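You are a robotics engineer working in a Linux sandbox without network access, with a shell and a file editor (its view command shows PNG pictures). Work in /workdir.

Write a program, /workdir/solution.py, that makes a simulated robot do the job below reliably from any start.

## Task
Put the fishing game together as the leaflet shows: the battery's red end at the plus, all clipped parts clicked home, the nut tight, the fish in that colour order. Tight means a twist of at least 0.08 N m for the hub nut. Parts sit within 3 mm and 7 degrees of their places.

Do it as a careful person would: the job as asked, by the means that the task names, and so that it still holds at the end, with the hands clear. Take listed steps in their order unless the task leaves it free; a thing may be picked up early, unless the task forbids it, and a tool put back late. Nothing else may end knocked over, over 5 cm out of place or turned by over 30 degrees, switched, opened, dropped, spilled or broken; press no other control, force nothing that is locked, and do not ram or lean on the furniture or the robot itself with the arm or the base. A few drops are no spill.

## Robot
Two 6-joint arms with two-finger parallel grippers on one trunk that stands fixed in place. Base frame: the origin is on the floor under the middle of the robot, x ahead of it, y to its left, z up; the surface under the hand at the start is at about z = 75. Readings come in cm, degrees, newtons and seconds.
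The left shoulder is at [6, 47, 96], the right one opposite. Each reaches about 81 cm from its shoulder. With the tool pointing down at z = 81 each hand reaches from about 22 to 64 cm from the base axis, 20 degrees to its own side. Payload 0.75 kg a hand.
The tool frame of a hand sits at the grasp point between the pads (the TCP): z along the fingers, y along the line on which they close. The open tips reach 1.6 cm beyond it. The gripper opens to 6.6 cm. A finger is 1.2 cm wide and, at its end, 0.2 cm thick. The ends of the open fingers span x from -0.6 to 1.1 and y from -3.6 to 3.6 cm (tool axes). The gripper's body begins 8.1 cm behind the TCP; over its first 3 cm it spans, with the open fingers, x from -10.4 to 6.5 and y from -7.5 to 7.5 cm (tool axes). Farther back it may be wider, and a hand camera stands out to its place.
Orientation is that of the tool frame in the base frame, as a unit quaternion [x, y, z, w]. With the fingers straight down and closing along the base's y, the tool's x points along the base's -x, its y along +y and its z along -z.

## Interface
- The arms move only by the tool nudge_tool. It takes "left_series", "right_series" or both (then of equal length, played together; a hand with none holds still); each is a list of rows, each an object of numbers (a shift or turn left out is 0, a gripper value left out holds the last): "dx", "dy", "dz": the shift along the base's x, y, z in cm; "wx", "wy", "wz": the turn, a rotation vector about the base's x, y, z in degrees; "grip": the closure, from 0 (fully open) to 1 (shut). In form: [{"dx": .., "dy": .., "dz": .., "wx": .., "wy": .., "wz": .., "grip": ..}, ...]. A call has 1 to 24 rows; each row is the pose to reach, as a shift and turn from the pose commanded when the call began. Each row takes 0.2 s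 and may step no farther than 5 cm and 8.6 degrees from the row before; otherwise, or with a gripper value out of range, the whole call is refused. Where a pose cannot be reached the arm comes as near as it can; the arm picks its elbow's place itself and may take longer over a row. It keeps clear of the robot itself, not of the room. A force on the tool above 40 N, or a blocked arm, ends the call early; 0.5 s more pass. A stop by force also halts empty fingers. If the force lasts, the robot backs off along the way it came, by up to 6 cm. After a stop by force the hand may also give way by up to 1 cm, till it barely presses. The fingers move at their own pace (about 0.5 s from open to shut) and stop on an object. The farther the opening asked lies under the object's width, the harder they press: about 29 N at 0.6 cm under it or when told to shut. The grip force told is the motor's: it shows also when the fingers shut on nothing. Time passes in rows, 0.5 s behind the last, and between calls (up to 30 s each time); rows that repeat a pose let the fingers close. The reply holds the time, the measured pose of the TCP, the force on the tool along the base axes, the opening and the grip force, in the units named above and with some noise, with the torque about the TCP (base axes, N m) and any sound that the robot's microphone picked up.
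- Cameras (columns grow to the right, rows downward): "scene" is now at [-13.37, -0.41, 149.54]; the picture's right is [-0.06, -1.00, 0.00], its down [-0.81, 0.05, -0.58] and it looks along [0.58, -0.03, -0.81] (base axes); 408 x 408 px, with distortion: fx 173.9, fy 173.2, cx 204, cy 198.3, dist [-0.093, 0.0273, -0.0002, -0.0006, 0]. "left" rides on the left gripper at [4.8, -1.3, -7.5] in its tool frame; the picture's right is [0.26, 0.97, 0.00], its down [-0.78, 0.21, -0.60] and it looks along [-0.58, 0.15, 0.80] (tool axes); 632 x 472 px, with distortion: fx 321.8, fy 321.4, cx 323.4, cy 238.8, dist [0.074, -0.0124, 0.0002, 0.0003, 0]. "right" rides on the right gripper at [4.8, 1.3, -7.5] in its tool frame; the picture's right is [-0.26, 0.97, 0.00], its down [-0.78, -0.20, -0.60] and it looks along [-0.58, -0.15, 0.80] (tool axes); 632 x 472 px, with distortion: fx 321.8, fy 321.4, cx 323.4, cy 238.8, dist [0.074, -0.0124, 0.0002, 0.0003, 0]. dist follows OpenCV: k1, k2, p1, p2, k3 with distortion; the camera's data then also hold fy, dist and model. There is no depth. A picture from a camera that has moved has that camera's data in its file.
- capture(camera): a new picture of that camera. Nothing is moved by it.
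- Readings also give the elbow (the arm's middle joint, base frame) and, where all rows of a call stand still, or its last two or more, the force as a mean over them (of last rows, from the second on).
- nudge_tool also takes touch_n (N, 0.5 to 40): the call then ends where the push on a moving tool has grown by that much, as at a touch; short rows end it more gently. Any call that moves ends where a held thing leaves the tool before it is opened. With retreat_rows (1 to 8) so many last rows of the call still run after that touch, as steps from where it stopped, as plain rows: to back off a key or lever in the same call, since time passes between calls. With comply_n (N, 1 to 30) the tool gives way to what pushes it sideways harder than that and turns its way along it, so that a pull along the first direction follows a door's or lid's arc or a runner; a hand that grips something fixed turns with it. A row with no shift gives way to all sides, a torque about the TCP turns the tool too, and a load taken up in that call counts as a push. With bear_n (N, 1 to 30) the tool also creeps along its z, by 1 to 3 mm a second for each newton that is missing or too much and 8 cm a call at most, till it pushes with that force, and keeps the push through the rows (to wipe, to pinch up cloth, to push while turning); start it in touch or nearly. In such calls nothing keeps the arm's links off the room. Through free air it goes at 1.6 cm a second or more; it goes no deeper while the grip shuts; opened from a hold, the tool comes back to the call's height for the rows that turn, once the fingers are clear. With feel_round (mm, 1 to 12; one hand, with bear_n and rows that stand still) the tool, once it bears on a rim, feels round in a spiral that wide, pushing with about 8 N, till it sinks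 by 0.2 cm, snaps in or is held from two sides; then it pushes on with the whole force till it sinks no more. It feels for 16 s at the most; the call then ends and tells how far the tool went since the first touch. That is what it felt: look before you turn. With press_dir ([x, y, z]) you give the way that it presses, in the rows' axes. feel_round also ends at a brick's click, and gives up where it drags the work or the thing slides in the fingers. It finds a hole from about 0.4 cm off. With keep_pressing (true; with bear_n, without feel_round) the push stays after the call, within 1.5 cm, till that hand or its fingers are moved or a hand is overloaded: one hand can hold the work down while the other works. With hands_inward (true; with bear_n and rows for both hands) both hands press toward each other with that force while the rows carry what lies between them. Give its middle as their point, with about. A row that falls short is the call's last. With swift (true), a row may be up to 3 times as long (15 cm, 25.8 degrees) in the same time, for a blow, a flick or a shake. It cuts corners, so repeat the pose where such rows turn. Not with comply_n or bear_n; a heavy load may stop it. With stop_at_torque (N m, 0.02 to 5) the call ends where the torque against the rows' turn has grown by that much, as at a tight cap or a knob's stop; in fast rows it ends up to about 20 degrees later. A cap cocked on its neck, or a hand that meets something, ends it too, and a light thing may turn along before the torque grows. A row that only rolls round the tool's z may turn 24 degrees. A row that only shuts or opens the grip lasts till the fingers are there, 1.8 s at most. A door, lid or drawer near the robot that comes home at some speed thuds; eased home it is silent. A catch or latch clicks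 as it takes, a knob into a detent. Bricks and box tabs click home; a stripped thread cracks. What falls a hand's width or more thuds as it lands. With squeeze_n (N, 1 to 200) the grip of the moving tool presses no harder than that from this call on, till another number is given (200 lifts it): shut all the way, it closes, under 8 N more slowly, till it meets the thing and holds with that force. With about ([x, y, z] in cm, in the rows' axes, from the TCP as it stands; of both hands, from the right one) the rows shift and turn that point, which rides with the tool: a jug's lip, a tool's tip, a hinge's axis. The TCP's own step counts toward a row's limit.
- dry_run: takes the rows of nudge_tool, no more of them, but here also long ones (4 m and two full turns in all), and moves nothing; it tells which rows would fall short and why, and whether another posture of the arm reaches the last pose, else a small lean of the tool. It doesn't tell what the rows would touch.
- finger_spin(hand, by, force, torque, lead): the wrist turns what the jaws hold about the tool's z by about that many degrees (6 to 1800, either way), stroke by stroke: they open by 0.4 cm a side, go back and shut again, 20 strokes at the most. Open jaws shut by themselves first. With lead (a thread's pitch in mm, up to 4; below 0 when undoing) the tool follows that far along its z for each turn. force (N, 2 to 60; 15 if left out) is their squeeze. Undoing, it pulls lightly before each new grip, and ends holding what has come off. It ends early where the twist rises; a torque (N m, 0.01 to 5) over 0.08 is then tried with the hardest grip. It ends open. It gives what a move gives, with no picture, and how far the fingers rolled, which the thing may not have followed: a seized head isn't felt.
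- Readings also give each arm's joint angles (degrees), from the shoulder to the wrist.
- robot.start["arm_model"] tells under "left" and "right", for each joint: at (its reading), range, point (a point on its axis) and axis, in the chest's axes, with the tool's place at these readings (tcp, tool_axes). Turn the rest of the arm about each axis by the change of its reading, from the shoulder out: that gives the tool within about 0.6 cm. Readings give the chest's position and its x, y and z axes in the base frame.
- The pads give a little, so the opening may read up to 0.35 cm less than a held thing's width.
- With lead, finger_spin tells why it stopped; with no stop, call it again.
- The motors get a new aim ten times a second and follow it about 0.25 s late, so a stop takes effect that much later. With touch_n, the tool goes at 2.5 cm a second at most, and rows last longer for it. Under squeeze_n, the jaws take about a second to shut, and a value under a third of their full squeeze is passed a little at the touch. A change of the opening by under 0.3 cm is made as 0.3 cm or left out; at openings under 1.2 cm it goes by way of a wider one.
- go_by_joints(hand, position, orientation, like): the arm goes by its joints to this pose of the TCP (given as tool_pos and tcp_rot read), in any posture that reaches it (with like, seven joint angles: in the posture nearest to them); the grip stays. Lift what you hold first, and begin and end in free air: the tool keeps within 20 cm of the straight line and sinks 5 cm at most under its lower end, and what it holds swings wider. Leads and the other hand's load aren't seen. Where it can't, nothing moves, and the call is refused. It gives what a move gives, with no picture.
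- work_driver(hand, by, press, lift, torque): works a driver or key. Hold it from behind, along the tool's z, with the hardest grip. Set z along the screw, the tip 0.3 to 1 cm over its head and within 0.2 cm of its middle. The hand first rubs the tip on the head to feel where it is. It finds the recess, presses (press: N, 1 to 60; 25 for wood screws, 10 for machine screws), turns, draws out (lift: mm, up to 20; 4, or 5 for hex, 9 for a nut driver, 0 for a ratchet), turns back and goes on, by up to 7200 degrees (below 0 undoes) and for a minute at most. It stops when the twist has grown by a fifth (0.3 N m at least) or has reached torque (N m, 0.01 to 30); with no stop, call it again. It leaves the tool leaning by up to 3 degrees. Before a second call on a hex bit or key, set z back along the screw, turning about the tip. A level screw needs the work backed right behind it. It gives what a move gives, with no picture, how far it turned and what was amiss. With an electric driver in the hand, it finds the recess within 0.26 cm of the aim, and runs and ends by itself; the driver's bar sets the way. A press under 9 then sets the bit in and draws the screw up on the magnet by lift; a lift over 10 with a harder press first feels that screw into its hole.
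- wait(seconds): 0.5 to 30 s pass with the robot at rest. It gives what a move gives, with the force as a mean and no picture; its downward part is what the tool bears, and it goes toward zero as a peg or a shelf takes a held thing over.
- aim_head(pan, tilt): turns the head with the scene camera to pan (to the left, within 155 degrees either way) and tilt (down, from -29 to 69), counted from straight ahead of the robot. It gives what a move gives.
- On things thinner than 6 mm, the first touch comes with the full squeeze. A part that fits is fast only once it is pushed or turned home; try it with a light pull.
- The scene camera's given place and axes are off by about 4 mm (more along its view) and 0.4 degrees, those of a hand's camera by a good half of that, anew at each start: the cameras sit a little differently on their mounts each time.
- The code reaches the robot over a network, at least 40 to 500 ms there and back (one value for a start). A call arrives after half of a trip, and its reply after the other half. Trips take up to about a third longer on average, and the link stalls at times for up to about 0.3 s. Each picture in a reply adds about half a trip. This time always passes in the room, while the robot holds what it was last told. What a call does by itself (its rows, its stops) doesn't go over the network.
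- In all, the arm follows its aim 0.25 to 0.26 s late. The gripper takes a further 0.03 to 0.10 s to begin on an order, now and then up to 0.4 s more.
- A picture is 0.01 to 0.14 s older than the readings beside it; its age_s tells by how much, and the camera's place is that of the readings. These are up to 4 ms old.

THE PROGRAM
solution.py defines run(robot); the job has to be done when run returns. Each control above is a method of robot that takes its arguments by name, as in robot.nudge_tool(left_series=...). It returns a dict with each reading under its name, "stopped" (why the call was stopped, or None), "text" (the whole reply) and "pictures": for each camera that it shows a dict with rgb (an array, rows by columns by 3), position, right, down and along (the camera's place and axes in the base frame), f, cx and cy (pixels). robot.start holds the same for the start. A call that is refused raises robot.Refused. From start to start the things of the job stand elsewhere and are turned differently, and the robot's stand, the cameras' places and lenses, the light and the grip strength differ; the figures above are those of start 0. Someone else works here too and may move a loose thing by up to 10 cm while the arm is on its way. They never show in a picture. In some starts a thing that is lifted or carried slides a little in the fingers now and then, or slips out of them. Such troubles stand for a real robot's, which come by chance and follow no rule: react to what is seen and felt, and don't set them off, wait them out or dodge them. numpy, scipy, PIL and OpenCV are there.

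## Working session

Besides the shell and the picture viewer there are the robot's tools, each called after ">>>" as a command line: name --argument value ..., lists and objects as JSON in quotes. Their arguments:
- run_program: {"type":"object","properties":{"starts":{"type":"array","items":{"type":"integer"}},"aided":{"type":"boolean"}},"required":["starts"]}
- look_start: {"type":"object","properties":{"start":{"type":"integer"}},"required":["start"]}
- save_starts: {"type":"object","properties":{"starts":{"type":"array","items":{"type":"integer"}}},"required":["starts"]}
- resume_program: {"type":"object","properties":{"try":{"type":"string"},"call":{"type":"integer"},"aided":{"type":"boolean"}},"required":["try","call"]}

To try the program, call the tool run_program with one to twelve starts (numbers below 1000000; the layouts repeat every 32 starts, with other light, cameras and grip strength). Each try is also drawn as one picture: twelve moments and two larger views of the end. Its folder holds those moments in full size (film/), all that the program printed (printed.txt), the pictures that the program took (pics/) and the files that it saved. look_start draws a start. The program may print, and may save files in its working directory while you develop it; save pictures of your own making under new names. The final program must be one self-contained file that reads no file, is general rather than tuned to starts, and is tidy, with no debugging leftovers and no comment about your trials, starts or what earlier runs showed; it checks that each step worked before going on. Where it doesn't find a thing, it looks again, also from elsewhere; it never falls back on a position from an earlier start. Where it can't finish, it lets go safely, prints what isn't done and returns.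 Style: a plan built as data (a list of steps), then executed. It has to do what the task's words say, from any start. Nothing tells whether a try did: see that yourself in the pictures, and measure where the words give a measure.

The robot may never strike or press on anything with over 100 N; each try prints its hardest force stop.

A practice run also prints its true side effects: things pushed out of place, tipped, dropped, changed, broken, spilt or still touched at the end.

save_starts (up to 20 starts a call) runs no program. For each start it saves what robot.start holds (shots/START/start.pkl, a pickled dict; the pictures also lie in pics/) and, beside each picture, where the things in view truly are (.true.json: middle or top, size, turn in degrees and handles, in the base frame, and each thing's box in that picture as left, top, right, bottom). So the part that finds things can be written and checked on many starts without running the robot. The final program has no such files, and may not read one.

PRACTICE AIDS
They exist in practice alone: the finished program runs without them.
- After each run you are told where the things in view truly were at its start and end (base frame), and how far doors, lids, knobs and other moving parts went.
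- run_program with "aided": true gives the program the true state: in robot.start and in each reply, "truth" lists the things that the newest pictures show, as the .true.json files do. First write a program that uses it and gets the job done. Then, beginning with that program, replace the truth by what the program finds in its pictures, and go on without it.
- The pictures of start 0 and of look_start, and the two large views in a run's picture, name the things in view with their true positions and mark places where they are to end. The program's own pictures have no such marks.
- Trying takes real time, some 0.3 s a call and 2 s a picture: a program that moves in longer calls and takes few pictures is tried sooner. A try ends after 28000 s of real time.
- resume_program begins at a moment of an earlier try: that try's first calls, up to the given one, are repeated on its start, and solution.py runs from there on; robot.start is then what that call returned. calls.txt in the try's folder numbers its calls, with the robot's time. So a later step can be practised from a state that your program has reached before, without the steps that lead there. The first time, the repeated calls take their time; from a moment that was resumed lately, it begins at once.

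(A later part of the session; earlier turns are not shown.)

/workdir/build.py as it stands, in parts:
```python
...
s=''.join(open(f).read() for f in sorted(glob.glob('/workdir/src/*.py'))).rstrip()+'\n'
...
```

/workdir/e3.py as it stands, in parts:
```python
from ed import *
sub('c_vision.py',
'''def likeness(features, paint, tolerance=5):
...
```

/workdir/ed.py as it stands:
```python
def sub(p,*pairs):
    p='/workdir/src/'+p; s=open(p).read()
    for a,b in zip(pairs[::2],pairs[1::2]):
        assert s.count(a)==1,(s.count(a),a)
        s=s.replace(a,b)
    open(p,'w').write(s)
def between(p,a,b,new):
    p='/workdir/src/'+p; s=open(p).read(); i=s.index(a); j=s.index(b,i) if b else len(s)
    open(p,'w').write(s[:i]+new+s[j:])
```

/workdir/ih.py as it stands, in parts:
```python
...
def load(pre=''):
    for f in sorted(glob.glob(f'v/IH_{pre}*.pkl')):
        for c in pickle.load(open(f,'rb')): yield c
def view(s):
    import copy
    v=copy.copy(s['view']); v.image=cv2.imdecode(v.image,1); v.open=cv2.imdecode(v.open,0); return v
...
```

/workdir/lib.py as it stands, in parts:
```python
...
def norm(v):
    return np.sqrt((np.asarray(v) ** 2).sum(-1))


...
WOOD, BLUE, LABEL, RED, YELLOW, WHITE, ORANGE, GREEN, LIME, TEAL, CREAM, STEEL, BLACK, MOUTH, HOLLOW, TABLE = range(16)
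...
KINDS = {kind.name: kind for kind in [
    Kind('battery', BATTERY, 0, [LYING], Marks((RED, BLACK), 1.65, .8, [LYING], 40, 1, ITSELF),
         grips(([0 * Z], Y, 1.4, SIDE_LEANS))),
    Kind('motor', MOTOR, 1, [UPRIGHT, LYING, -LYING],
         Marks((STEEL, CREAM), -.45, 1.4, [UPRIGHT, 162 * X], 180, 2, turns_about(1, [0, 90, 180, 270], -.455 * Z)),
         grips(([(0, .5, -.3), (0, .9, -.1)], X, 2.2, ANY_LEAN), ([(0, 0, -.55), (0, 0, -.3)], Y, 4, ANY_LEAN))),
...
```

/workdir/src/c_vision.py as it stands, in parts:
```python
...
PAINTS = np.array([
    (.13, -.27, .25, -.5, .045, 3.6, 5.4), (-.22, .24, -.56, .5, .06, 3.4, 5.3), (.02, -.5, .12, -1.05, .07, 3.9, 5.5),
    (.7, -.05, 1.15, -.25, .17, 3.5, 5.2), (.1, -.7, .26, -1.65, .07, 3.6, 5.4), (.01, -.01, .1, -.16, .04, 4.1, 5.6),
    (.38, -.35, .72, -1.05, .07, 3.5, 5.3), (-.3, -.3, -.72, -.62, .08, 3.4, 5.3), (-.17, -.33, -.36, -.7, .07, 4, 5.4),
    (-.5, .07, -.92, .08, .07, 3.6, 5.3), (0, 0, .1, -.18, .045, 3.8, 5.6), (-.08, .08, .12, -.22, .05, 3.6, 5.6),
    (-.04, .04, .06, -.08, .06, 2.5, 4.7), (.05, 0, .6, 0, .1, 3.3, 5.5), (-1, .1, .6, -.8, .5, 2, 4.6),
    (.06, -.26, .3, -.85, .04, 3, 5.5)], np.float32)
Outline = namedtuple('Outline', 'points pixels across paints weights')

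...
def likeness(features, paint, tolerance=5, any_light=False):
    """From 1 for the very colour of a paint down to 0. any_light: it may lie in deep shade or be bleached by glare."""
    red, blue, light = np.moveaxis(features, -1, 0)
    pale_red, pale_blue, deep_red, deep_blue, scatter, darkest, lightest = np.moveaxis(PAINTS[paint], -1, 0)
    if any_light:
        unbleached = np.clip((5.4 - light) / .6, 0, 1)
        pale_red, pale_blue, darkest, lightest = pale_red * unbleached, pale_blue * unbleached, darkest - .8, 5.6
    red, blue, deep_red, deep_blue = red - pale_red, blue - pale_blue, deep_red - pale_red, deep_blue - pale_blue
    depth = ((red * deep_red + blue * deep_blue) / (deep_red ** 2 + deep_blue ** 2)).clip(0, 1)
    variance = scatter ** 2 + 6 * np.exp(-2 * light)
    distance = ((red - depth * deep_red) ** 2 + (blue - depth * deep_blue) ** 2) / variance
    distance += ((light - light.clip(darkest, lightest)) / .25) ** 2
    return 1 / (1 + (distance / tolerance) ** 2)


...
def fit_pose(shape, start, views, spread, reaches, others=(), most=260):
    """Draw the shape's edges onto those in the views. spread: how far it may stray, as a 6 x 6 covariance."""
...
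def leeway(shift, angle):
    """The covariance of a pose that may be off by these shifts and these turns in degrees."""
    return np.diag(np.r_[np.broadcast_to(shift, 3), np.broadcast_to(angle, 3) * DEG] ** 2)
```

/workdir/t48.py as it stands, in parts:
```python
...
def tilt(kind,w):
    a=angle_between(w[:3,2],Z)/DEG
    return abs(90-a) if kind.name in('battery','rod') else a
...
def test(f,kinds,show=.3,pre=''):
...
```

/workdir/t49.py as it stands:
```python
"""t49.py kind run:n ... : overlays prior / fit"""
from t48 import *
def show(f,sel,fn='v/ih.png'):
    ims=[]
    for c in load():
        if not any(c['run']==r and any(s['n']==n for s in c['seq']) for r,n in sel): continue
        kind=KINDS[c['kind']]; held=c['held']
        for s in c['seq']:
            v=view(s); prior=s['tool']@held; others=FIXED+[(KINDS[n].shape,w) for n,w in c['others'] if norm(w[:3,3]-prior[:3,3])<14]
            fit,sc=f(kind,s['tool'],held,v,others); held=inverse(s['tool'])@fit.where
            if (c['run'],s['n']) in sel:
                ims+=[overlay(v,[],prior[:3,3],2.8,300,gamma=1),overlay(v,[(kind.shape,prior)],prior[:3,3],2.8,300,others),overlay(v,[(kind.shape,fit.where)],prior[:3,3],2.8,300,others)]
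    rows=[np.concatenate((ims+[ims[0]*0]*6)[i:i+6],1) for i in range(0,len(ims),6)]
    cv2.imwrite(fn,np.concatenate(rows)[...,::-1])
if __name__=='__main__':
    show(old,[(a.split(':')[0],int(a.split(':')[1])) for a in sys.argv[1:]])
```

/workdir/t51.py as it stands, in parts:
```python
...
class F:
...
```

```bash
cd /workdir; cat > t52.py <<'E'
from t51 import *
old_like=lib.likeness; P0=lib.PAINTS.copy()
def setlike(tinged):
    P1=P0.copy()
    for p in tinged: P1[p,:2]=(-.17,.22)
    def like(features,paint,tolerance=5,any_light=False):
        lib.PAINTS=P1 if any_light else P0
        return old_like(features,paint,tolerance,any_light)
    lib.likeness=like
if __name__=='__main__':
    for tg in ((CREAM,),(CREAM,STEEL,WHITE)):
        setlike(tg); print('==',tg); test(F('old',(A,B),(0,.06)),['motor','fish','nut'],.35)
E
python3 t52.py 2>&1 | cut -c1-170
```

```text
== (10,)
motor 98 err [0.1  0.18 0.52] xy [0.06 0.14 0.51] tilt [1.  2.2 3.5] first prior [0.14 0.25 0.4 ] score [0.29 0.42 0.6 ]
    034_start13 145 0 err [ 0.1   0.5  -0.07] 2 prior [0.21 0.13 0.11] 0 [0.26 0.34] at [ 1. -2.  7.] nobase
    035_start82 115 0 err [-0.01  0.34 -0.38] 3 prior [ 0.21  0.19 -0.01] 2 [0.38 0.45] at [-5. -3.  6.] nobase
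nut 40 err [0.08 0.14 0.46] xy [0.07 0.12 0.46] tilt [0.6 1.7 8.8] first prior [0.13 0.25 0.56] score [0.42 0.53 0.63]
    033_start32 280 0 err [-0.09  0.18 -0.24] 9 prior [ 0.1  -0.   -0.03] 1 [0.46 0.53] at [ 0.  4. 10.] nobase
    033_start7 455 0 err [-0.28 -0.36 -0.07] 2 prior [-0.42 -0.38 -0.05] 2 [0.66 0.66] at [-0.  4. 10.] nobase
fish 467 err [0.1  0.19 0.73] xy [0.08 0.16 0.64] tilt [ 0.4  2.  12.7] first prior [0.15 0.27 0.73] score [0.35 0.44 0.55]
    033_start50 564 0 err [-0.1   0.63 -0.36] 13 prior [0.05 0.2  0.2 ] 4 [0.39 0.46] at [-6.  3.  8.] nobase
    033_start7 701 0 err [-0.27 -0.38  0.04] 0 prior [-0.25 -0.52  0.04] 0 [0.63 0.64] at [-0. -2.  9.] nobase
    033_start7 709 1 err [-0.3  -0.29  0.04] 0 prior [-0.28 -0.29  0.02] 0 [0.64 0.65] at [-0. -2.  8.] nobase
    033_start7 732 0 err [-0.28 -0.25  0.03] 1 prior [-0.34 -0.25  0.03] 0 [0.52 0.52] at [ 4. -0.  9.] nobase
    033_start7 756 0 err [-0.31 -0.25  0.1 ] 0 prior [-0.34 -0.23  0.06] 1 [0.56 0.55] at [-6. -5.  8.] nobase
    033_start7 772 0 err [-0.3  -0.36  0.03] 2 prior [-0.48 -0.37 -0.4 ] 2 [0.25 0.36] at [6. 2. 9.] nobase
    033_start7 792 0 err [-0.27 -0.3   0.15] 1 prior [-0.28 -0.16  0.12] 0 [0.63 0.63] at [-13.  -3.   6.] nobase
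    033_start7 838 0 err [-0.24 -0.34  0.12] 0 prior [-0.2  -0.37  0.11] 0 [0.43 0.4 ] at [-13.  -3.   6.] nobase
    033_start7 859 0 err [-0.18 -0.33 -0.  ] 0 prior [ 0.05 -0.31 -0.01] 2 [0.35 0.53] at [2. 9. 9.] nobase
    033_start7 879 0 err [-0.31 -0.4   0.14] 0 prior [-0.3  -0.4   0.15] 1 [0.66 0.63] at [-13.   4.   6.] nobase
    033_start7 895 0 err [-0.24 -0.31  0.11] 0 prior [-0.22 -0.32  0.04] 0 [0.5  0.47] at [-2. 10.  9.] nobase
    033_start7 916 0 err [-0.18 -0.31  0.06] 1 prior [-0.29 -0.36 -0.09] 1 [0.64 0.65] at [-5.  7.  9.] nobase
    033_start7 952 0 err [-0.25 -0.35  0.08] 0 prior [-0.29 -0.36 -0.03] 1 [0.56 0.59] at [-6.  3.  9.] nobase
    033_start7 972 0 err [-0.24 -0.39  0.09] 0 prior [-0.2  -0.4   0.08] 0 [0.71 0.71] at [-4. -1.  9.] nobase
    034_start12 517 0 err [ 0.43  0.04 -0.36] 6 prior [ 0.07 -0.1   0.09] 1 [0.37 0.5 ] at [ 4. -1.  8.] nobase
    034_start12 525 1 err [ 0.32  0.05 -0.43] 3 prior [ 0.41  0.06 -0.46] 6 [0.42 0.48] at [ 4. -1.  8.] nobase
    034_start6 706 3 err [ 0.13 -0.36 -0.18] 8 prior [ 0.16 -0.31 -0.12] 7 [0.43 0.46] at [-6. -5.  8.] nobase
    035_start80 606 1 err [ 0.28  0.17 -0.19] 6 prior [ 0.28  0.18 -0.18] 6 [0.4 0.4] at [ 2. 10.  8.] nobase
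    036_start111 453 0 err [ 0.38 -0.09 -0.21] 6 prior [0.04 0.03 0.09] 1 [0.42 0.49] at [6. 3. 8.] nobase
    036_start111 462 1 err [ 0.38 -0.2  -0.2 ] 1 prior [ 0.38 -0.18 -0.18] 1 [0.54 0.53] at [6. 2. 8.] nobase
    036_start111 470 2 err [ 0.35 -0.17 -0.33] 7 prior [ 0.35 -0.17 -0.31] 7 [0.52 0.48] at [6. 2. 9.] nobase
    036_start111 478 3 err [ 0.4  -0.16 -0.35] 7 prior [ 0.39 -0.16 -0.33] 7 [0.52 0.48] at [6. 3. 9.] nobase
    036_start111 490 4 err [ 0.31 -0.13 -0.29] 7 prior [ 0.31 -0.15 -0.31] 7 [0.45 0.46] at [-6. -5.  8.] nobase
== (10, 11, 5)
motor 98 err [0.1  0.17 0.51] xy [0.06 0.13 0.34] tilt [1.1 2.3 7.1] first prior [0.14 0.25 0.4 ] score [0.31 0.41 0.61]
    035_start77 138 0 err [0.03 0.27 0.11] 7 prior [-0.    0.13  0.02] 1 [0.29 0.36] at [ 1. -2.  7.] nobase
    035_start82 115 0 err [-0.01  0.34 -0.38] 3 prior [ 0.21  0.19 -0.01] 2 [0.38 0.45] at [-5. -3.  6.] nobase
nut 40 err [0.08 0.13 0.46] xy [0.07 0.11 0.46] tilt [0.6 1.5 3.1] first prior [0.13 0.25 0.56] score [0.53 0.56 0.65]
    033_start7 455 0 err [-0.28 -0.36 -0.07] 2 prior [-0.42 -0.38 -0.05] 2 [0.66 0.66] at [-0.  4. 10.] nobase
fish 467 err [0.1  0.18 0.73] xy [0.07 0.15 0.64] tilt [ 0.4  1.6 12.7] first prior [0.15 0.27 0.73] score [0.35 0.46 0.57]
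    033_start50 564 0 err [-0.1   0.63 -0.36] 13 prior [0.05 0.2  0.2 ] 4 [0.39 0.46] at [-6.  3.  8.] nobase
    033_start7 701 0 err [-0.27 -0.38  0.04] 0 prior [-0.25 -0.52  0.04] 0 [0.63 0.64] at [-0. -2.  9.] nobase
    033_start7 709 1 err [-0.3  -0.29  0.04] 0 prior [-0.28 -0.29  0.02] 0 [0.64 0.65] at [-0. -2.  8.] nobase
    033_start7 732 0 err [-0.28 -0.25  0.03] 1 prior [-0.34 -0.25  0.03] 0 [0.52 0.52] at [ 4. -0.  9.] nobase
    033_start7 756 0 err [-0.32 -0.25  0.1 ] 0 prior [-0.34 -0.23  0.06] 1 [0.61 0.61] at [-6. -5.  8.] nobase
    033_start7 772 0 err [-0.31 -0.34  0.04] 2 prior [-0.48 -0.37 -0.4 ] 2 [0.25 0.39] at [6. 2. 9.] nobase
    033_start7 792 0 err [-0.27 -0.3   0.15] 1 prior [-0.28 -0.16  0.12] 0 [0.63 0.63] at [-13.  -3.   6.] nobase
    033_start7 838 0 err [-0.24 -0.34  0.12] 0 prior [-0.2  -0.37  0.11] 0 [0.43 0.4 ] at [-13.  -3.   6.] nobase
    033_start7 859 0 err [-0.18 -0.33 -0.  ] 0 prior [ 0.05 -0.31 -0.01] 2 [0.35 0.53] at [2. 9. 9.] nobase
    033_start7 879 0 err [-0.31 -0.4   0.14] 0 prior [-0.3  -0.4   0.15] 1 [0.66 0.64] at [-13.   4.   6.] nobase
    033_start7 895 0 err [-0.24 -0.31  0.11] 0 prior [-0.22 -0.32  0.04] 0 [0.58 0.49] at [-2. 10.  9.] nobase
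    033_start7 916 0 err [-0.18 -0.31  0.06] 1 prior [-0.29 -0.36 -0.09] 1 [0.64 0.65] at [-5.  7.  9.] nobase
    033_start7 952 0 err [-0.25 -0.35  0.08] 0 prior [-0.29 -0.36 -0.03] 1 [0.56 0.59] at [-6.  3.  9.] nobase
    033_start7 972 0 err [-0.24 -0.39  0.09] 0 prior [-0.2  -0.4   0.08] 0 [0.73 0.74] at [-4. -1.  9.] nobase
    034_start12 517 0 err [ 0.43  0.04 -0.36] 6 prior [ 0.07 -0.1   0.09] 1 [0.37 0.5 ] at [ 4. -1.  8.] nobase
    034_start12 525 1 err [ 0.32  0.05 -0.43] 3 prior [ 0.41  0.06 -0.46] 6 [0.42 0.48] at [ 4. -1.  8.] nobase
    035_start80 606 1 err [ 0.28  0.17 -0.19] 6 prior [ 0.28  0.18 -0.18] 6 [0.4 0.4] at [ 2. 10.  8.] nobase
```

```bash
cd /workdir; cat > t53.py <<'E'
from t52 import *
from t49 import show
setlike((CREAM,STEEL,WHITE))
show(F('old',(A,B),(0,.06)),[(a.split(':')[0],int(a.split(':')[1])) for a in sys.argv[1:]])
E
python3 t53.py 033_start50:564 034_start12:517 035_start80:606 035_start80:598 035_start82:115 035_start77:138 033_start7:772
```

```text
(no output)
```

View /workdir/v/ih.png

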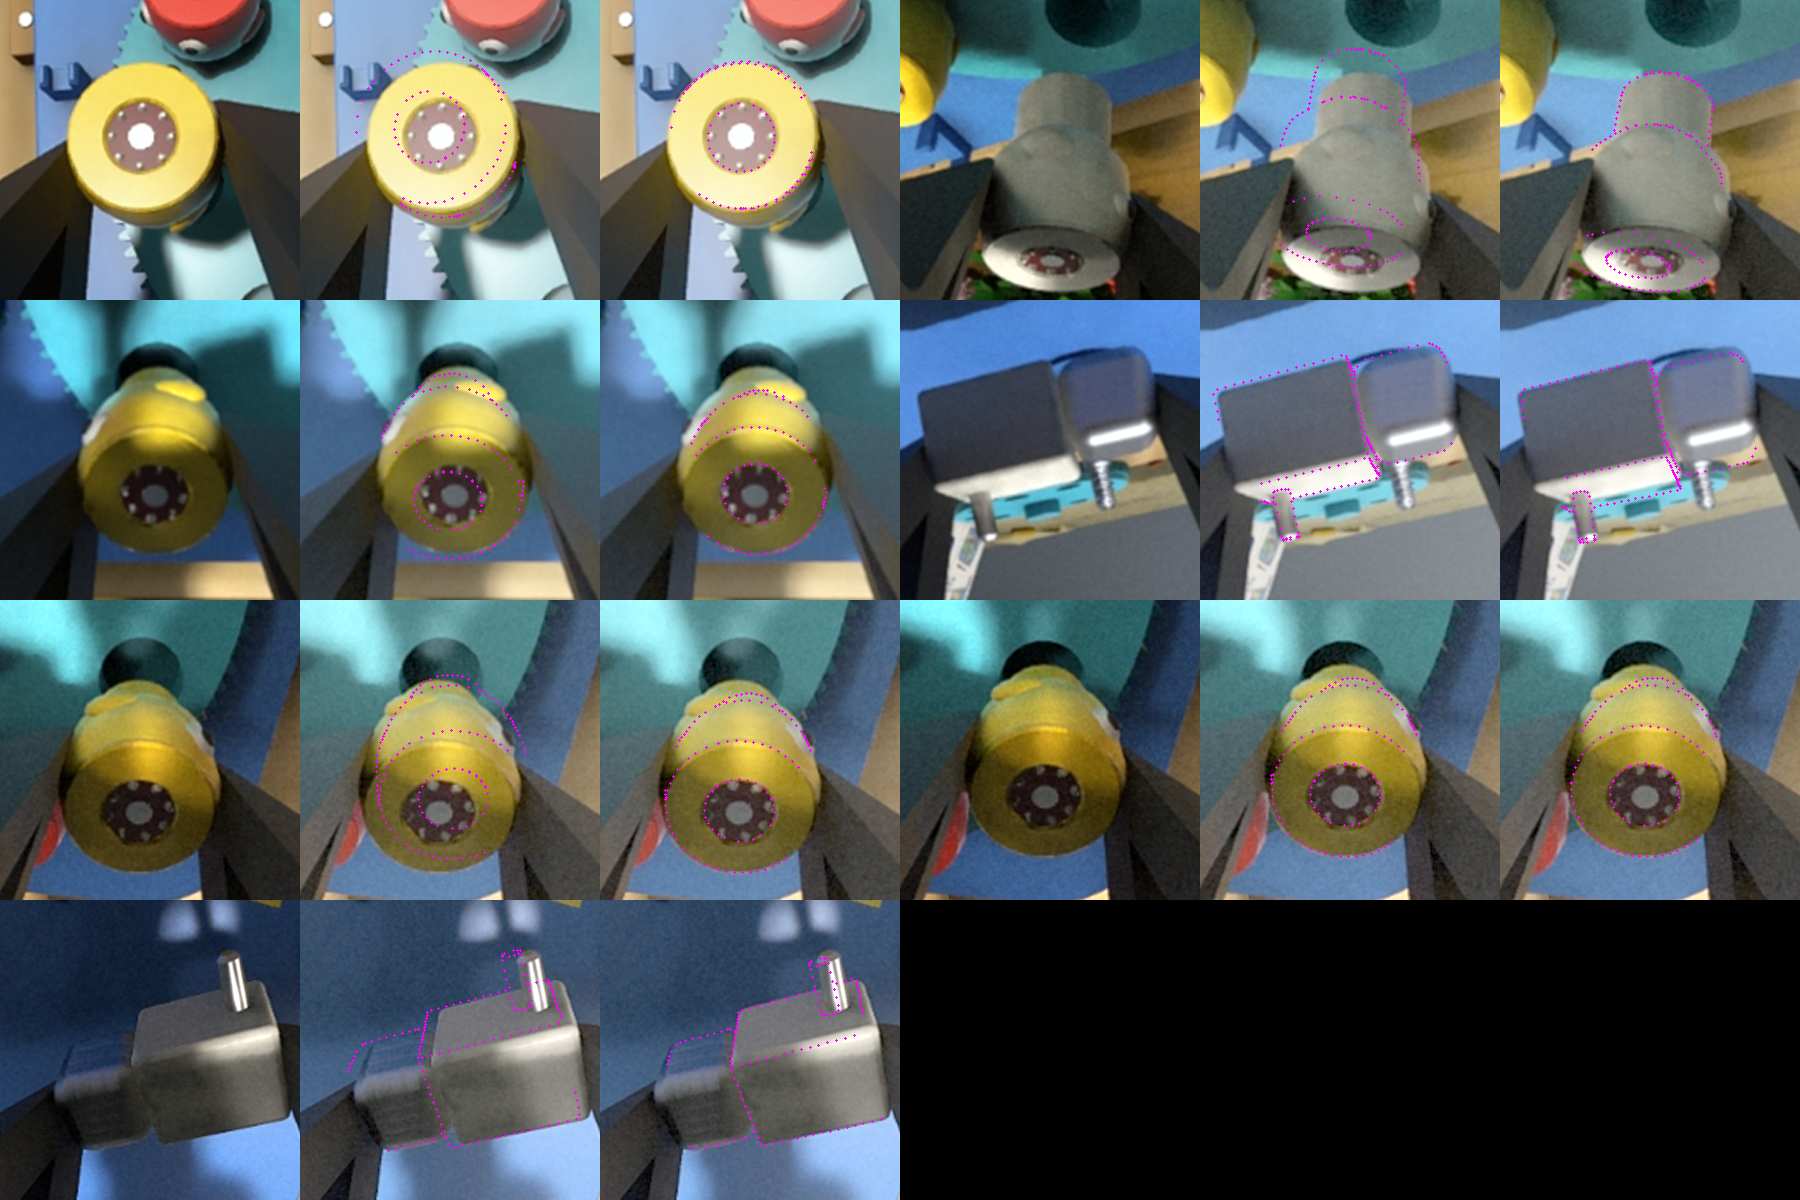

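```bash
cd /workdir; cp -r src src_bak_036; python3 - <<'E'
from ed import *
sub('c_vision.py','''    """From 1 for the very colour of a paint down to 0. any_light: it may lie in deep shade or be bleached by glare."""
    red, blue, light = np.moveaxis(features, -1, 0)
    pale_red, pale_blue, deep_red, deep_blue, scatter, darkest, lightest = np.moveaxis(PAINTS[paint], -1, 0)
''','''    """From 1 for the very colour of a paint down to 0. any_light: it may be in deep shade, tinged or bleached."""
    red, blue, light = np.moveaxis(features, -1, 0)
    ranges = (TINGED if any_light else PAINTS)[paint]
    pale_red, pale_blue, deep_red, deep_blue, scatter, darkest, lightest = np.moveaxis(ranges, -1, 0)
''','''Outline = namedtuple(''','''# The same in the light that the blue base throws back.
TINGED = PAINTS.copy()
TINGED[[WHITE, CREAM, STEEL], :2] = -.17, .22
Outline = namedtuple(''')
E
python3 build.py; cat > t54.py <<'E'
from t48 import *
A,B=(leeway([.15,.04,.06],[2,5,2]),(16,8,4,3)),(leeway([.4,.06,.5],[4,20,4]),(30,16,8,4,3))
def both(c):
    kind=KINDS[c['kind']]; s=c['seq'][0]; v=view(s); prior=s['tool']@c['held']; others=FIXED+[(KINDS[n].shape,w) for n,w in c['others'] if norm(w[:3,3]-prior[:3,3])<14]
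    axes=np.kron(np.eye(2),s['tool'][:3,:3]); f=[fit_pose(kind.shape,prior,[v],axes@sp@axes.T,re,others) for sp,re in (A,B)]
    return c['kind'],c['run'],s['n'],[x.score for x in f],[norm(x.where[:3,3]-s['true'][0]) for x in f],norm(prior[:3,3]-s['true'][0]),[tilt(kind,x.where) for x in f],s['true'][1]
if __name__=='__main__':
    with mp.Pool(2) as p: O=p.map(both,[c for c in load() if c['run']!='033_start7'])
    for o in sorted(O,key=lambda o:o[3][1]-o[3][0]):
        if o[3][1]-o[3][0]>.04 and o[5]<5: print(o[0],o[1],o[2],np.round(o[3],2),'gain',round(o[3][1]-o[3][0],2),'err',np.round(o[4],2),round(o[5],2),'tilt',np.round(o[6]),round(o[7]))
E
python3 t54.py
```

```text
white fish 033_start10 448 [0.53 0.57] gain 0.04 err [0.1  0.19] 0.13 tilt [2. 4.] 1
red fish 035_start82 511 [0.66 0.7 ] gain 0.04 err [0.08 0.13] 0.28 tilt [1. 1.] 1
yellow fish 036_start117 746 [0.59 0.63] gain 0.04 err [0.17 0.2 ] 0.19 tilt [1. 1.] 1
red fish 034_start17 552 [0.57 0.61] gain 0.04 err [0.17 0.2 ] 0.15 tilt [2. 2.] 2
cog 035_start78 170 [0.43 0.47] gain 0.04 err [0.09 0.06] 0.16 tilt [2. 6.] 2
white fish 034_start13 492 [0.59 0.63] gain 0.04 err [0.08 0.11] 0.21 tilt [1. 1.] 1
motor 034_start12 212 [0.55 0.59] gain 0.04 err [0.05 0.04] 0.21 tilt [1. 1.] 1
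nut 034_start12 297 [0.59 0.63] gain 0.04 err [0.07 0.12] 0.09 tilt [1. 1.] 1
yellow fish 033_start10 547 [0.42 0.46] gain 0.04 err [0.04 0.02] 0.16 tilt [92. 91.] 90
cog 035_start66 230 [0.2  0.24] gain 0.04 err [0.37 0.35] 0.35 tilt [1. 3.] 0
cog 033_start1 240 [0.47 0.52] gain 0.04 err [0.09 0.08] 0.11 tilt [1. 2.] 1
nut 033_start1 305 [0.65 0.7 ] gain 0.04 err [0.05 0.09] 0.13 tilt [1. 1.] 1
yellow fish 033_start1 498 [0.43 0.47] gain 0.04 err [0.09 0.1 ] 0.24 tilt [1. 1.] 1
red fish 036_start98 743 [0.49 0.54] gain 0.04 err [0.11 0.13] 0.16 tilt [2. 2.] 1
battery 034_start12 178 [0.32 0.37] gain 0.05 err [0.24 0.37] 0.24 tilt [1. 2.] 1
yellow fish 034_start19 772 [0.46 0.51] gain 0.05 err [0.11 0.13] 0.13 tilt [4. 3.] 1
red fish 035_start77 448 [0.47 0.51] gain 0.05 err [0.04 0.17] 0.07 tilt [1. 4.] 1
yellow fish 033_start32 476 [0.39 0.44] gain 0.05 err [0.13 0.55] 0.12 tilt [1. 9.] 1
rod 034_start13 728 [0.4  0.45] gain 0.05 err [0.04 0.53] 0.18 tilt [0. 2.] 0
cog 036_start111 170 [0.37 0.42] gain 0.05 err [0.1  0.09] 0.15 tilt [2. 2.] 1
nut 035_start72 230 [0.55 0.6 ] gain 0.05 err [0.13 0.07] 0.23 tilt [1. 0.] 1
yellow fish 034_start19 709 [0.57 0.62] gain 0.05 err [0.05 0.1 ] 0.05 tilt [0. 0.] 0
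white fish 034_start17 515 [0.55 0.6 ] gain 0.05 err [0.11 0.12] 0.06 tilt [1. 0.] 1
yellow fish 035_start72 581 [0.52 0.56] gain 0.05 err [0.09 0.09] 0.14 tilt [2. 1.] 1
battery 035_start82 96 [0.45 0.5 ] gain 0.05 err [0.07 0.11] 0.16 tilt [0. 1.] 26
rod 034_start9 721 [0.47 0.52] gain 0.05 err [0.34 0.07] 0.41 tilt [3. 3.] 4
motor 034_start9 135 [0.44 0.49] gain 0.05 err [0.08 0.12] 0.16 tilt [90. 89.] 89
battery 035_start83 107 [0.49 0.54] gain 0.05 err [0.03 0.11] 0.14 tilt [1. 0.] 6
rod 035_start69 715 [0.43 0.48] gain 0.05 err [0.16 0.16] 0.23 tilt [3. 4.] 2
motor 035_start69 134 [0.67 0.72] gain 0.05 err [0.12 0.12] 0.15 tilt [1. 2.] 1
red fish 034_start6 631 [0.37 0.43] gain 0.05 err [0.13 0.29] 0.2 tilt [1. 4.] 4
nut 035_start66 289 [0.57 0.62] gain 0.05 err [0.12 0.07] 0.23 tilt [1. 1.] 0
rod 034_start21 817 [0.6  0.65] gain 0.05 err [0.1  0.25] 0.14 tilt [2. 3.] 1
cog 036_start108 193 [0.34 0.39] gain 0.05 err [0.12 0.07] 0.21 tilt [1. 2.] 1
yellow fish 035_start83 517 [0.61 0.66] gain 0.05 err [0.1  0.18] 0.09 tilt [4. 4.] 4
yellow fish 034_start17 476 [0.54 0.59] gain 0.05 err [0.09 0.08] 0.21 tilt [1. 1.] 1
red fish 035_start72 423 [0.53 0.59] gain 0.05 err [0.22 0.24] 0.27 tilt [6. 6.] 1
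red fish 033_start32 517 [0.55 0.6 ] gain 0.05 err [0.14 0.19] 0.18 tilt [4. 5.] 2
yellow fish 036_start100 632 [0.54 0.6 ] gain 0.05 err [0.02 0.03] 0.11 tilt [1. 1.] 0
yellow fish 034_start15 492 [0.44 0.5 ] gain 0.05 err [0.13 0.29] 0.15 tilt [3. 7.] 1
battery 036_start98 126 [0.5  0.56] gain 0.06 err [0.18 0.15] 0.21 tilt [1. 1.] 10
rod 036_start108 630 [0.52 0.58] gain 0.06 err [0.04 0.29] 0.03 tilt [0. 4.] 0
red fish 034_start21 566 [0.6  0.66] gain 0.06 err [0.03 0.02] 0.13 tilt [1. 1.] 1
rod 035_start78 699 [0.59 0.65] gain 0.06 err [0.04 0.17] 0.09 tilt [2. 3.] 1
red fish 036_start117 652 [0.67 0.73] gain 0.06 err [0.14 0.11] 0.21 tilt [0. 0.] 0
rod 033_start3 783 [0.55 0.61] gain 0.06 err [0.07 0.27] 0.21 tilt [0. 2.] 2
battery 034_start19 103 [0.5  0.56] gain 0.06 err [0.01 0.13] 0.15 tilt [1. 0.] 20
yellow fish 035_start66 569 [0.52 0.58] gain 0.06 err [0.09 0.07] 0.13 tilt [0. 0.] 0
rod 034_start14 886 [0.42 0.48] gain 0.06 err [0.04 0.15] 0.06 tilt [3. 4.] 1
rod 036_start103 791 [0.5  0.56] gain 0.06 err [0.15 0.08] 0.16 tilt [2. 3.] 0
rod 036_start100 767 [0.51 0.58] gain 0.06 err [0.08 0.18] 0.1 tilt [2. 3.] 2
red fish 034_start9 551 [0.55 0.61] gain 0.06 err [0.06 0.05] 0.23 tilt [0. 0.] 0
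nut 036_start98 317 [0.62 0.68] gain 0.06 err [0.19 0.14] 0.29 tilt [1. 1.] 1
red fish 035_start72 655 [0.61 0.67] gain 0.06 err [0.02 0.04] 0.09 tilt [1. 1.] 1
yellow fish 034_start15 598 [0.52 0.58] gain 0.06 err [0.09 0.2 ] 0.13 tilt [3. 2.] 2
red fish 035_start66 707 [0.47 0.53] gain 0.06 err [0.17 0.13] 0.39 tilt [93. 91.] 89
rod 035_start83 639 [0.66 0.72] gain 0.06 err [0.08 0.18] 0.03 tilt [2. 2.] 15
cog 034_start11 185 [0.26 0.33] gain 0.07 err [0.19 0.16] 0.22 tilt [3. 2.] 1
yellow fish 035_start80 598 [0.32 0.39] gain 0.07 err [0.31 0.32] 0.39 tilt [3. 5.] 0
motor 034_start21 291 [0.3  0.37] gain 0.07 err [0.23 0.28] 0.28 tilt [2. 7.] 3
battery 033_start50 110 [0.41 0.48] gain 0.07 err [0.03 0.18] 0.14 tilt [2. 0.] 25
motor 034_start9 151 [0.39 0.46] gain 0.07 err [0.09 0.24] 0.15 tilt [2. 3.] 1
rod 035_start82 653 [0.53 0.6 ] gain 0.07 err [0.04 0.13] 0.07 tilt [2. 2.] 19
cog 033_start4 167 [0.37 0.44] gain 0.07 err [0.08 0.15] 0.13 tilt [1. 1.] 1
yellow fish 033_start50 564 [0.39 0.46] gain 0.07 err [0.11 0.73] 0.29 tilt [ 3. 17.] 4
motor 035_start77 138 [0.29 0.36] gain 0.07 err [0.25 0.29] 0.13 tilt [4. 8.] 1
white fish 034_start6 610 [0.46 0.53] gain 0.07 err [0.19 0.13] 0.3 tilt [0. 0.] 1
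cog 034_start9 189 [0.43 0.51] gain 0.07 err [0.05 0.05] 0.07 tilt [3. 6.] 1
rod 035_start85 727 [0.51 0.58] gain 0.07 err [0.08 0.18] 0.1 tilt [3. 4.] 0
motor 035_start83 164 [0.62 0.69] gain 0.07 err [0.06 0.07] 0.19 tilt [2. 2.] 3
motor 035_start82 115 [0.38 0.45] gain 0.07 err [0.27 0.51] 0.28 tilt [89. 85.] 88
motor 035_start66 192 [0.6  0.67] gain 0.07 err [0.07 0.08] 0.13 tilt [2. 3.] 1
white fish 033_start32 640 [0.39 0.46] gain 0.07 err [0.15 0.24] 0.12 tilt [4. 5.] 2
nut 035_start82 230 [0.61 0.68] gain 0.07 err [0.05 0.04] 0.31 tilt [3. 2.] 1
rod 034_start17 762 [0.57 0.64] gain 0.07 err [0.07 0.23] 0.08 tilt [3. 4.] 1
battery 035_start83 123 [0.46 0.53] gain 0.08 err [0.09 0.07] 0.22 tilt [1. 3.] 33
red fish 036_start103 598 [0.46 0.53] gain 0.08 err [0.12 0.14] 0.22 tilt [1. 1.] 1
battery 035_start85 110 [0.41 0.49] gain 0.08 err [0.18 0.26] 0.22 tilt [4. 5.] 16
yellow fish 034_start17 613 [0.46 0.54] gain 0.08 err [0.06 0.08] 0.13 tilt [0. 1.] 0
rod 033_start50 617 [0.45 0.53] gain 0.08 err [0.08 0.18] 0.14 tilt [2. 3.] 11
rod 033_start37 672 [0.57 0.65] gain 0.08 err [0.06 0.24] 0.1 tilt [3. 4.] 0
yellow fish 035_start84 532 [0.48 0.56] gain 0.08 err [0.05 0.1 ] 0.14 tilt [1. 1.] 0
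rod 035_start66 786 [0.53 0.6 ] gain 0.08 err [0.63 0.25] 0.65 tilt [1. 4.] 17
rod 034_start11 691 [0.54 0.62] gain 0.08 err [0.1  0.22] 0.14 tilt [3. 4.] 2
rod 034_start12 679 [0.6  0.68] gain 0.08 err [0.1  0.26] 0.09 tilt [3. 4.] 1
rod 034_start11 671 [0.55 0.64] gain 0.08 err [0.39 0.13] 0.5 tilt [2. 1.] 3
red fish 035_start69 623 [0.43 0.51] gain 0.08 err [0.2  0.17] 0.29 tilt [90. 91.] 86
rod 034_start19 878 [0.48 0.57] gain 0.08 err [0.21 0.35] 0.24 tilt [2. 4.] 0
motor 034_start15 136 [0.54 0.63] gain 0.08 err [0.31 0.06] 0.4 tilt [6. 2.] 2
battery 036_start106 95 [0.47 0.55] gain 0.09 err [0.09 0.22] 0.16 tilt [ 3. 13.] 4
motor 036_start117 232 [0.58 0.67] gain 0.09 err [0.15 0.13] 0.22 tilt [1. 3.] 1
rod 034_start9 703 [0.47 0.56] gain 0.09 err [0.16 0.23] 0.27 tilt [2. 1.] 15
battery 033_start32 110 [0.44 0.53] gain 0.09 err [0.17 0.3 ] 0.26 tilt [1. 4.] 1
rod 035_start80 733 [0.54 0.63] gain 0.09 err [0.08 0.22] 0.11 tilt [2. 4.] 2
yellow fish 035_start78 573 [0.54 0.63] gain 0.09 err [0.06 0.05] 0.16 tilt [1. 1.] 1
motor 035_start78 149 [0.57 0.66] gain 0.09 err [0.08 0.13] 0.11 tilt [1. 3.] 1
red fish 035_start80 553 [0.58 0.67] gain 0.09 err [0.03 0.1 ] 0.14 tilt [1. 1.] 1
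rod 033_start4 763 [0.53 0.62] gain 0.09 err [0.11 0.35] 0.12 tilt [3. 4.] 1
battery 033_start3 113 [0.43 0.52] gain 0.09 err [0.16 0.2 ] 0.26 tilt [0. 2.] 29
white fish 034_start11 538 [0.6  0.69] gain 0.09 err [0.1  0.08] 0.17 tilt [1. 1.] 1
rod 035_start72 735 [0.41 0.51] gain 0.1 err [0.96 0.41] 0.98 tilt [3. 6.] 12
yellow fish 035_start66 747 [0.44 0.54] gain 0.1 err [0.12 0.07] 0.22 tilt [0. 0.] 0
rod 034_start11 633 [0.59 0.69] gain 0.1 err [0.08 0.18] 0.1 tilt [2. 4.] 1
rod 033_start32 661 [0.53 0.63] gain 0.1 err [0.1  0.26] 0.14 tilt [2. 4.] 2
white fish 035_start82 573 [0.46 0.56] gain 0.1 err [0.08 0.11] 0.25 tilt [1. 1.] 1
red fish 036_start100 579 [0.53 0.63] gain 0.1 err [0.09 0.15] 0.21 tilt [0. 1.] 1
nut 034_start6 272 [0.56 0.67] gain 0.11 err [0.17 0.08] 0.34 tilt [3. 3.] 1
motor 033_start32 146 [0.43 0.53] gain 0.11 err [0.14 0.15] 0.27 tilt [88. 90.] 89
rod 035_start83 657 [0.54 0.65] gain 0.11 err [0.05 0.29] 0.07 tilt [2. 2.] 2
red fish 035_start85 573 [0.57 0.68] gain 0.11 err [0.06 0.04] 0.16 tilt [0. 1.] 1
red fish 035_start82 405 [0.54 0.66] gain 0.11 err [0.12 0.1 ] 0.2 tilt [2. 1.] 1
yellow fish 036_start72 485 [0.44 0.56] gain 0.11 err [0.11 0.09] 0.23 tilt [1. 1.] 1
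cog 035_start66 213 [0.35 0.47] gain 0.12 err [0.05 0.04] 0.13 tilt [1. 2.] 1
yellow fish 036_start115 591 [0.48 0.59] gain 0.12 err [0.17 0.15] 0.31 tilt [4. 3.] 3
white fish 036_start72 638 [0.48 0.6 ] gain 0.12 err [0.18 0.07] 0.3 tilt [2. 1.] 1
cog 036_start117 289 [0.31 0.43] gain 0.12 err [0.15 0.11] 0.2 tilt [3. 2.] 1
battery 035_start84 107 [0.42 0.54] gain 0.12 err [0.2  0.12] 0.26 tilt [1. 1.] 29
white fish 036_start100 728 [0.61 0.73] gain 0.12 err [0.05 0.09] 0.12 tilt [1. 1.] 1
rod 033_start10 604 [0.57 0.7 ] gain 0.12 err [0.1 0.4] 0.12 tilt [2. 5.] 1
cog 035_start80 175 [0.12 0.26] gain 0.13 err [0.32 0.59] 0.38 tilt [1. 2.] 1
yellow fish 034_start12 517 [0.37 0.5 ] gain 0.14 err [0.17 0.57] 0.15 tilt [5. 7.] 1
red fish 035_start83 476 [0.48 0.61] gain 0.14 err [0.14 0.07] 0.23 tilt [2. 1.] 1
yellow fish 036_start100 709 [0.56 0.7 ] gain 0.14 err [0.05 0.08] 0.31 tilt [1. 0.] 0
yellow fish 035_start85 609 [0.56 0.69] gain 0.14 err [0.12 0.04] 0.28 tilt [0. 1.] 1
rod 034_start15 659 [0.55 0.69] gain 0.14 err [0.72 0.29] 0.81 tilt [2. 4.] 8
cog 036_start72 162 [0.14 0.28] gain 0.14 err [0.21 0.17] 0.21 tilt [2. 1.] 2
red fish 035_start78 533 [0.25 0.4 ] gain 0.15 err [0.28 0.07] 0.37 tilt [5. 2.] 2
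yellow fish 035_start85 670 [0.45 0.62] gain 0.17 err [0.14 0.07] 0.28 tilt [0. 1.] 1
cog 035_start83 185 [0.16 0.33] gain 0.17 err [0.19 0.06] 0.25 tilt [1. 3.] 1
battery 036_start99 97 [0.53 0.71] gain 0.17 err [0.1  0.11] 0.27 tilt [1. 2.] 3
white fish 035_start84 572 [0.51 0.69] gain 0.18 err [0.34 0.09] 0.33 tilt [1. 5.] 5
white fish 035_start83 619 [0.41 0.59] gain 0.18 err [0.19 0.18] 0.27 tilt [1. 2.] 1
red fish 033_start37 574 [0.31 0.5 ] gain 0.19 err [0.12 0.1 ] 0.16 tilt [89. 91.] 86
white fish 033_start1 518 [0.44 0.63] gain 0.19 err [0.19 0.22] 0.18 tilt [2. 1.] 1
cog 034_start21 311 [0.09 0.3 ] gain 0.21 err [0.38 0.5 ] 0.57 tilt [3. 3.] 1
cog 034_start15 160 [0.27 0.49] gain 0.22 err [0.11 0.15] 0.18 tilt [2. 2.] 1
battery 036_start108 156 [0.29 0.52] gain 0.22 err [0.29 0.35] 0.28 tilt [7. 6.] 4
battery 033_start4 113 [0.26 0.52] gain 0.26 err [0.22 0.18] 0.34 tilt [2. 1.] 11
yellow fish 036_start106 557 [0.35 0.63] gain 0.28 err [0.27 0.15] 0.38 tilt [92. 92.] 90
cog 034_start13 183 [0.12 0.41] gain 0.29 err [0.17 0.2 ] 0.2 tilt [2. 2.] 1
red fish 034_start19 661 [0.4  0.71] gain 0.31 err [0.32 0.06] 0.45 tilt [1. 1.] 1
white fish 035_start72 499 [0.22 0.54] gain 0.31 err [0.34 0.03] 0.42 tilt [8. 0.] 1
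cog 036_start106 180 [0.07 0.42] gain 0.35 err [0.21 0.29] 0.19 tilt [2. 1.] 1
cog 035_start84 163 [0.07 0.43] gain 0.37 err [0.56 0.08] 0.57 tilt [1. 2.] 2
yellow fish 035_start66 666 [0.17 0.55] gain 0.39 err [0.47 0.06] 0.49 tilt [7. 1.] 0
motor 035_start80 154 [0.27 0.66] gain 0.39 err [0.35 0.08] 0.39 tilt [1. 2.] 0
```

```bash
cd /workdir; awk '/===== motor 0/,/===== motor 2/' runs/036_start99/log.txt | cut -c1-220 | head -50; echo; awk '/===== motor 0/,/===== cog 0/' runs/036_start117/log.txt | cut -c1-220 | tail -32
```

```text
===== motor 0 249.8 224.2
leg motor right cost 3.4 7.1 tilt 41 (array([ -6. , -10. ,   4.8]), array([0., 0., 1.]))
  refit motor 0.52 0.52 0.91 [ 0.    0.08 -0.03] [-14.01 -12.52   2.46] 0 #14 true [-14.0, -12.6, 2.5] t90
  at part [0.02 0.08 0.05] width 3.89
  in hand 0.34 0.34 [-0.03 -0.02  0.02 -1.71 -0.55 -1.28] base 0.57 [-0.03  0.05] [ -6.04 -10.16   7.22] #15 true [-6.2, -10.1, 7.2] t2
  refit motor 0.41 0.42 0.87 [-0.01  0.01 -0.05] [ -5.89 -10.     4.76] 3 #16 true [-6.0, -9.9, 4.7] t0
leg motor right cost 0.1 0.2 tilt 9 None
  refit motor 0.67 0.67 0.94 [-0.09  0.07 -0.01] [-5.97 -9.94  4.75] 2 #17 true [-6.0, -9.9, 4.7] t0
  at part [-0.02 -0.05 -0.09] width 2.1
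  in hand 0.43 0.41 [-0.23 -0.01 -0.02  0.75 -2.77 -0.5 ] base 0.55 [-0.01 -0.02] [-0.18 -6.79  5.37] #18 true [-0.3, -6.6, 5.4] t2
  TAP [0. 0.] rim 0.33 (0.34 0.02 1.18) (0.36 0.02 1.17) (0.34 0.02 1.19) (0.34 0.02 1.19) (0.28 0.00 1.17) (0.27 0.01 1.17) (-0.41 -0.08 0.40) [-3.2, -2.4, 6.3]
  in hand 0.41 0.46 [ 0.01 -0.01  0.02  0.43  0.01 -0.53] base 0.56 [0.04 0.04] [-0.15 -7.03  5.02] #19 true [-0.2, -6.8, 5.1] t3
  TAP [0. 0.] rim 0.33 (-0.01 0.01 0.21) [-11.7, -7.1, 8.0]
  PRESS 13 [-0.01 -0.03  0.13] False [-3.7, -4.2, 21.0]
  PRESS 21 [ 0.03 -0.03  0.1 ] False [-10.6, -6.7, 25.4]
  PRESS 28 [ 0.03 -0.06  0.11] False [1.2, -1.0, 22.9]
  in hand 0.44 0.52 [-0.25 -0.06  0.66 -0.26 -0.05  0.63] base 0.48 [-0.02  0.  ] [-0.15 -6.9   4.31] #20 true [-0.1, -6.6, 5.1] t5
  TAP [0.03 0.  ] rim 0.33 (0.13 -0.02 0.44) (0.18 -0.02 0.43) (0.03 0.00 0.39) (0.01 -0.01 0.42) (0.00 -0.01 0.40) (-0.03 -0.02 0.40) (-0.68 -0.04 -0.11) [-3.8, -1.0, 1.3]
  PRESS 13 [-0.8  -0.53 -0.25] False [-1.9, -0.1, 6.3]
  PRESS 21 [-0.98 -0.56 -0.38] False [1.9, 2.1, 13.3]
  PRESS 28 [-1.13 -0.97 -0.68] False [-3.9, -1.8, 19.5]
  refit motor 0.11 0.69 0.96 [-1.01 -0.39  0.15] [-1.01 -7.19  3.53] 2 #21 true [-1.0, -7.1, 3.7] t0
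TROUBLE the motor does not sit at its place
closer motor [-1.  -7.1  3.6] 0.56 3 [('motor', [-1.0, -7.1, 3.7], 0.58)]
  stock nut [-13.77  15.74   2.07] 1 0.73
  stock cog [-11.31  34.55   2.  ] 1 0.64
  stock motor [-0.97 -7.14  3.71] 2 0.58
  missing []
===== motor 1 368.4 224.2
TROUBLE no grip gets the motor to its place
closer motor [-1.  -7.1  3.6] 0.57 3 [('motor', [-1.0, -7.1, 3.7], 0.58)]
  stock nut [-13.77  15.74   2.07] 1 0.73
  stock cog [-11.31  34.55   2.  ] 1 0.64
  stock motor [-0.98 -7.13  3.72] 2 0.58
  missing []
===== motor 2 394.0 224.2

leg motor right cost 0.0 0.1 tilt 1 None
  refit motor 0.66 0.66 0.92 [-0.05 -0.   -0.02] [-5.99 -9.99  4.76] 1 #20 true [-6.0, -10.0, 4.7] t0
  at part [ 0.02 -0.02 -0.1 ] width 2.07
  in hand 0.41 0.52 [ -0.59  -0.06   0.34  -0.35 -12.32  -1.59] base 0.63 [-0.02  0.02] [-0.1  -7.28  5.41] #21 true [-0.1, -6.8, 5.7] t1
  TAP [0. 0.] rim 0.33 (0.09 0.08 0.60) (0.14 0.06 0.62) (0.14 0.06 0.62) (0.01 -0.02 0.57) (0.01 -0.02 0.56) (-0.15 -0.01 0.57) (-0.19 -0.01 0.56) (-0.16 -0.03 0.55) [1.4, -1.7, 10.1]
  in hand 0.4 0.39 [-0.03  0.01  0.09 -0.46 -0.61  0.57] base 0.57 [0.03 0.08] [-0.1  -6.91  5.14] #22 true [0.0, -6.5, 5.6] t13
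  TAP [-0.05  0.  ] rim 0.33 (0.02 0.02 0.50) (0.06 0.02 0.49) (0.05 0.00 0.51) (0.05 0.01 0.51) (0.05 -0.00 0.50) (-0.36 -0.03 0.47) [-8.0, -7.7, 4.9]
  in hand 0.48 0.45 [ 0.11  0.05  0.15  0.6  -5.6   1.17] base 0.57 [-0.    0.01] [ 0.03 -6.63  5.35] #23 true [0.1, -6.3, 5.8] t14
  TAP [-0.07  0.  ] rim 0.33 (0.12 -0.02 0.27) [2.8, 2.1, 5.6]
  PRESS 13 [0.1  0.03 0.16] False [-7.9, -6.4, 16.9]
  PRESS 21 [ 0.03 -0.04  0.15] False [7.3, 4.5, 18.2]
  PRESS 28 [ 0.05 -0.04  0.15] False [-5.2, -6.8, 32.4]
  refit motor 0.36 0.35 0.92 [ 0.07 -0.   -0.04] [ 0.07 -6.8   3.34] 1 #24 true [0.1, -6.5, 4.0] t23
  THUMB 13 [0.15 0.07 1.04] False [-4.4, -5.3, 31.6]
  STOP stopped in row 11 (right hand): the force on the tool passed its limit at 45 N (the readings are from after the stop); the commanded pose is now the measured one []
TROUBLE the right arm stopped in row 11 (right hand): the force on the tool passed its limit at 45 N (the readings are from after the stop); the commanded pose is now the measured one
closer motor [ 0.8 -6.5  4. ] 0.55 3 [('motor', [0.8, -6.5, 4.0], 0.55)]
  stock nut [-13.87  17.49   2.16] 1 0.75
  stock cog [-14.39  31.91   2.08] 3 0.34
  stock motor [ 0.8  -6.52  4.02] 23 0.55
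  missing []
===== motor 1 469.3 250.9
leg motor right cost 2.1 0.2 tilt 23 None
  refit motor 0.6 0.58 0.94 [-0.05 -0.   -0.  ] [ 0.75 -6.52  4.02] 1 #28 true [0.8, -6.5, 4.0] t23
  off part [-0.13 -0.08 -0.2 ] [0.5, 0.6, 3.1]
  at part [0.13 0.09 0.12] width 2.11
  in hand 0.64 0.66 [-0.04  0.01 -0.01 -1.96 -1.17 -0.41] base 0.58 [ 0.06 -0.02] [-0.11 -6.97  5.42] #29 true [-0.1, -6.9, 5.5] t1
  TAP [0. 0.] rim 0.33 (0.02 0.02 0.07) [-8.4, -10.3, 4.6]
  PRESS 13 [-0.    0.05  0.05] False [-3.4, -3.4, 7.7]
  PRESS 21 [-0.02  0.04  0.02] False [-4.9, -6.3, 15.8]
  PRESS 28 [ 0.01  0.   -0.08] True [4.6, 5.6, 34.4]
===== cog 0 506.2 250.9
```

```bash
cd /workdir; grep -h -A40 "===== " runs/03[3-6]_*/log.txt | grep -E "=====|PRESS|THUMB" | awk '/=====/{k=$2} /PRESS|THUMB/{print k, $0}' | sed 's/\[/ /g; s/\]/ /g' | awk '{l=sqrt($4*$4+$5*$5); if (l>.33 || $2=="THUMB") print}' | sort | uniq | cut -c1-110 | head -70
```

```text
cog   PRESS 13  -0.23  0.27  0.22  False  9.6, -10.0, 9.3 
cog   THUMB 13   0.19 -0.17 -0.    True  4.3, -5.8, 16.0 
motor   PRESS 13  -0.33 -0.4   0.33  False  2.9, 1.2, 9.7 
motor   PRESS 13  -0.8  -0.53 -0.25  False  -1.9, -0.1, 6.3 
motor   PRESS 21  -0.25 -0.28  0.08  False  3.6, 1.3, 26.0 
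motor   PRESS 21  -0.98 -0.56 -0.38  False  1.9, 2.1, 13.3 
motor   PRESS 28  -1.13 -0.97 -0.68  False  -3.9, -1.8, 19.5 
motor   THUMB 13   0.01 -0.    0.11  True  -5.5, -5.8, 20.0 
motor   THUMB 13   0.36 -0.04  0.86  False  -7.0, -8.5, 31.8 
motor   THUMB 13  -0.04 -0.05  0.    False  -4.3, -4.9, 5.8 
motor   THUMB 13  0.06 0.13 0.06  True  0.6, 1.9, 18.1 
motor   THUMB 13  0.15 0.07 1.04  False  -4.4, -5.3, 31.6 
motor   THUMB 21  -0.01 -0.04 -0.14  True  5.9, 5.7, 25.6 
rod   PRESS 13  -0.   -0.37 -0.01  False  0.3, 0.1, 6.8 
rod   PRESS 21  -0.03 -0.43 -0.24  False  0.5, 0.8, 11.7 
rod   PRESS 28  -0.06 -0.42 -0.15  False  -0.6, 0.3, 20.6 
rod   PRESS 28  -0.06 -0.44 -0.25  False  -5.8, -1.8, 20.9 
rod   PRESS 28  -0.08 -0.48 -0.26  False  3.8, 4.2, 23.4 
rod   THUMB 13   0.08  0.13 -0.1   True  -3.2, -2.7, 16.5 
rod   THUMB 13  -0.02 -0.01  0.04  False  -4.8, -3.8, 18.9 
rod   THUMB 13  -0.12 -0.05 -0.13  False  -0.3, 0.1, 8.8 
rod   THUMB 21  -0.08 -0.04 -0.19  False  6.0, 5.2, 26.4 
rod   THUMB 21  0.01 0.01 0.    False  9.2, 5.0, 29.0 
rod   THUMB 28  -0.    0.02 -0.02  False  4.2, 2.3, 35.4 
rod   THUMB 28  -0.44 -0.17 -0.31  False  -7.0, -5.0, 22.2 
```

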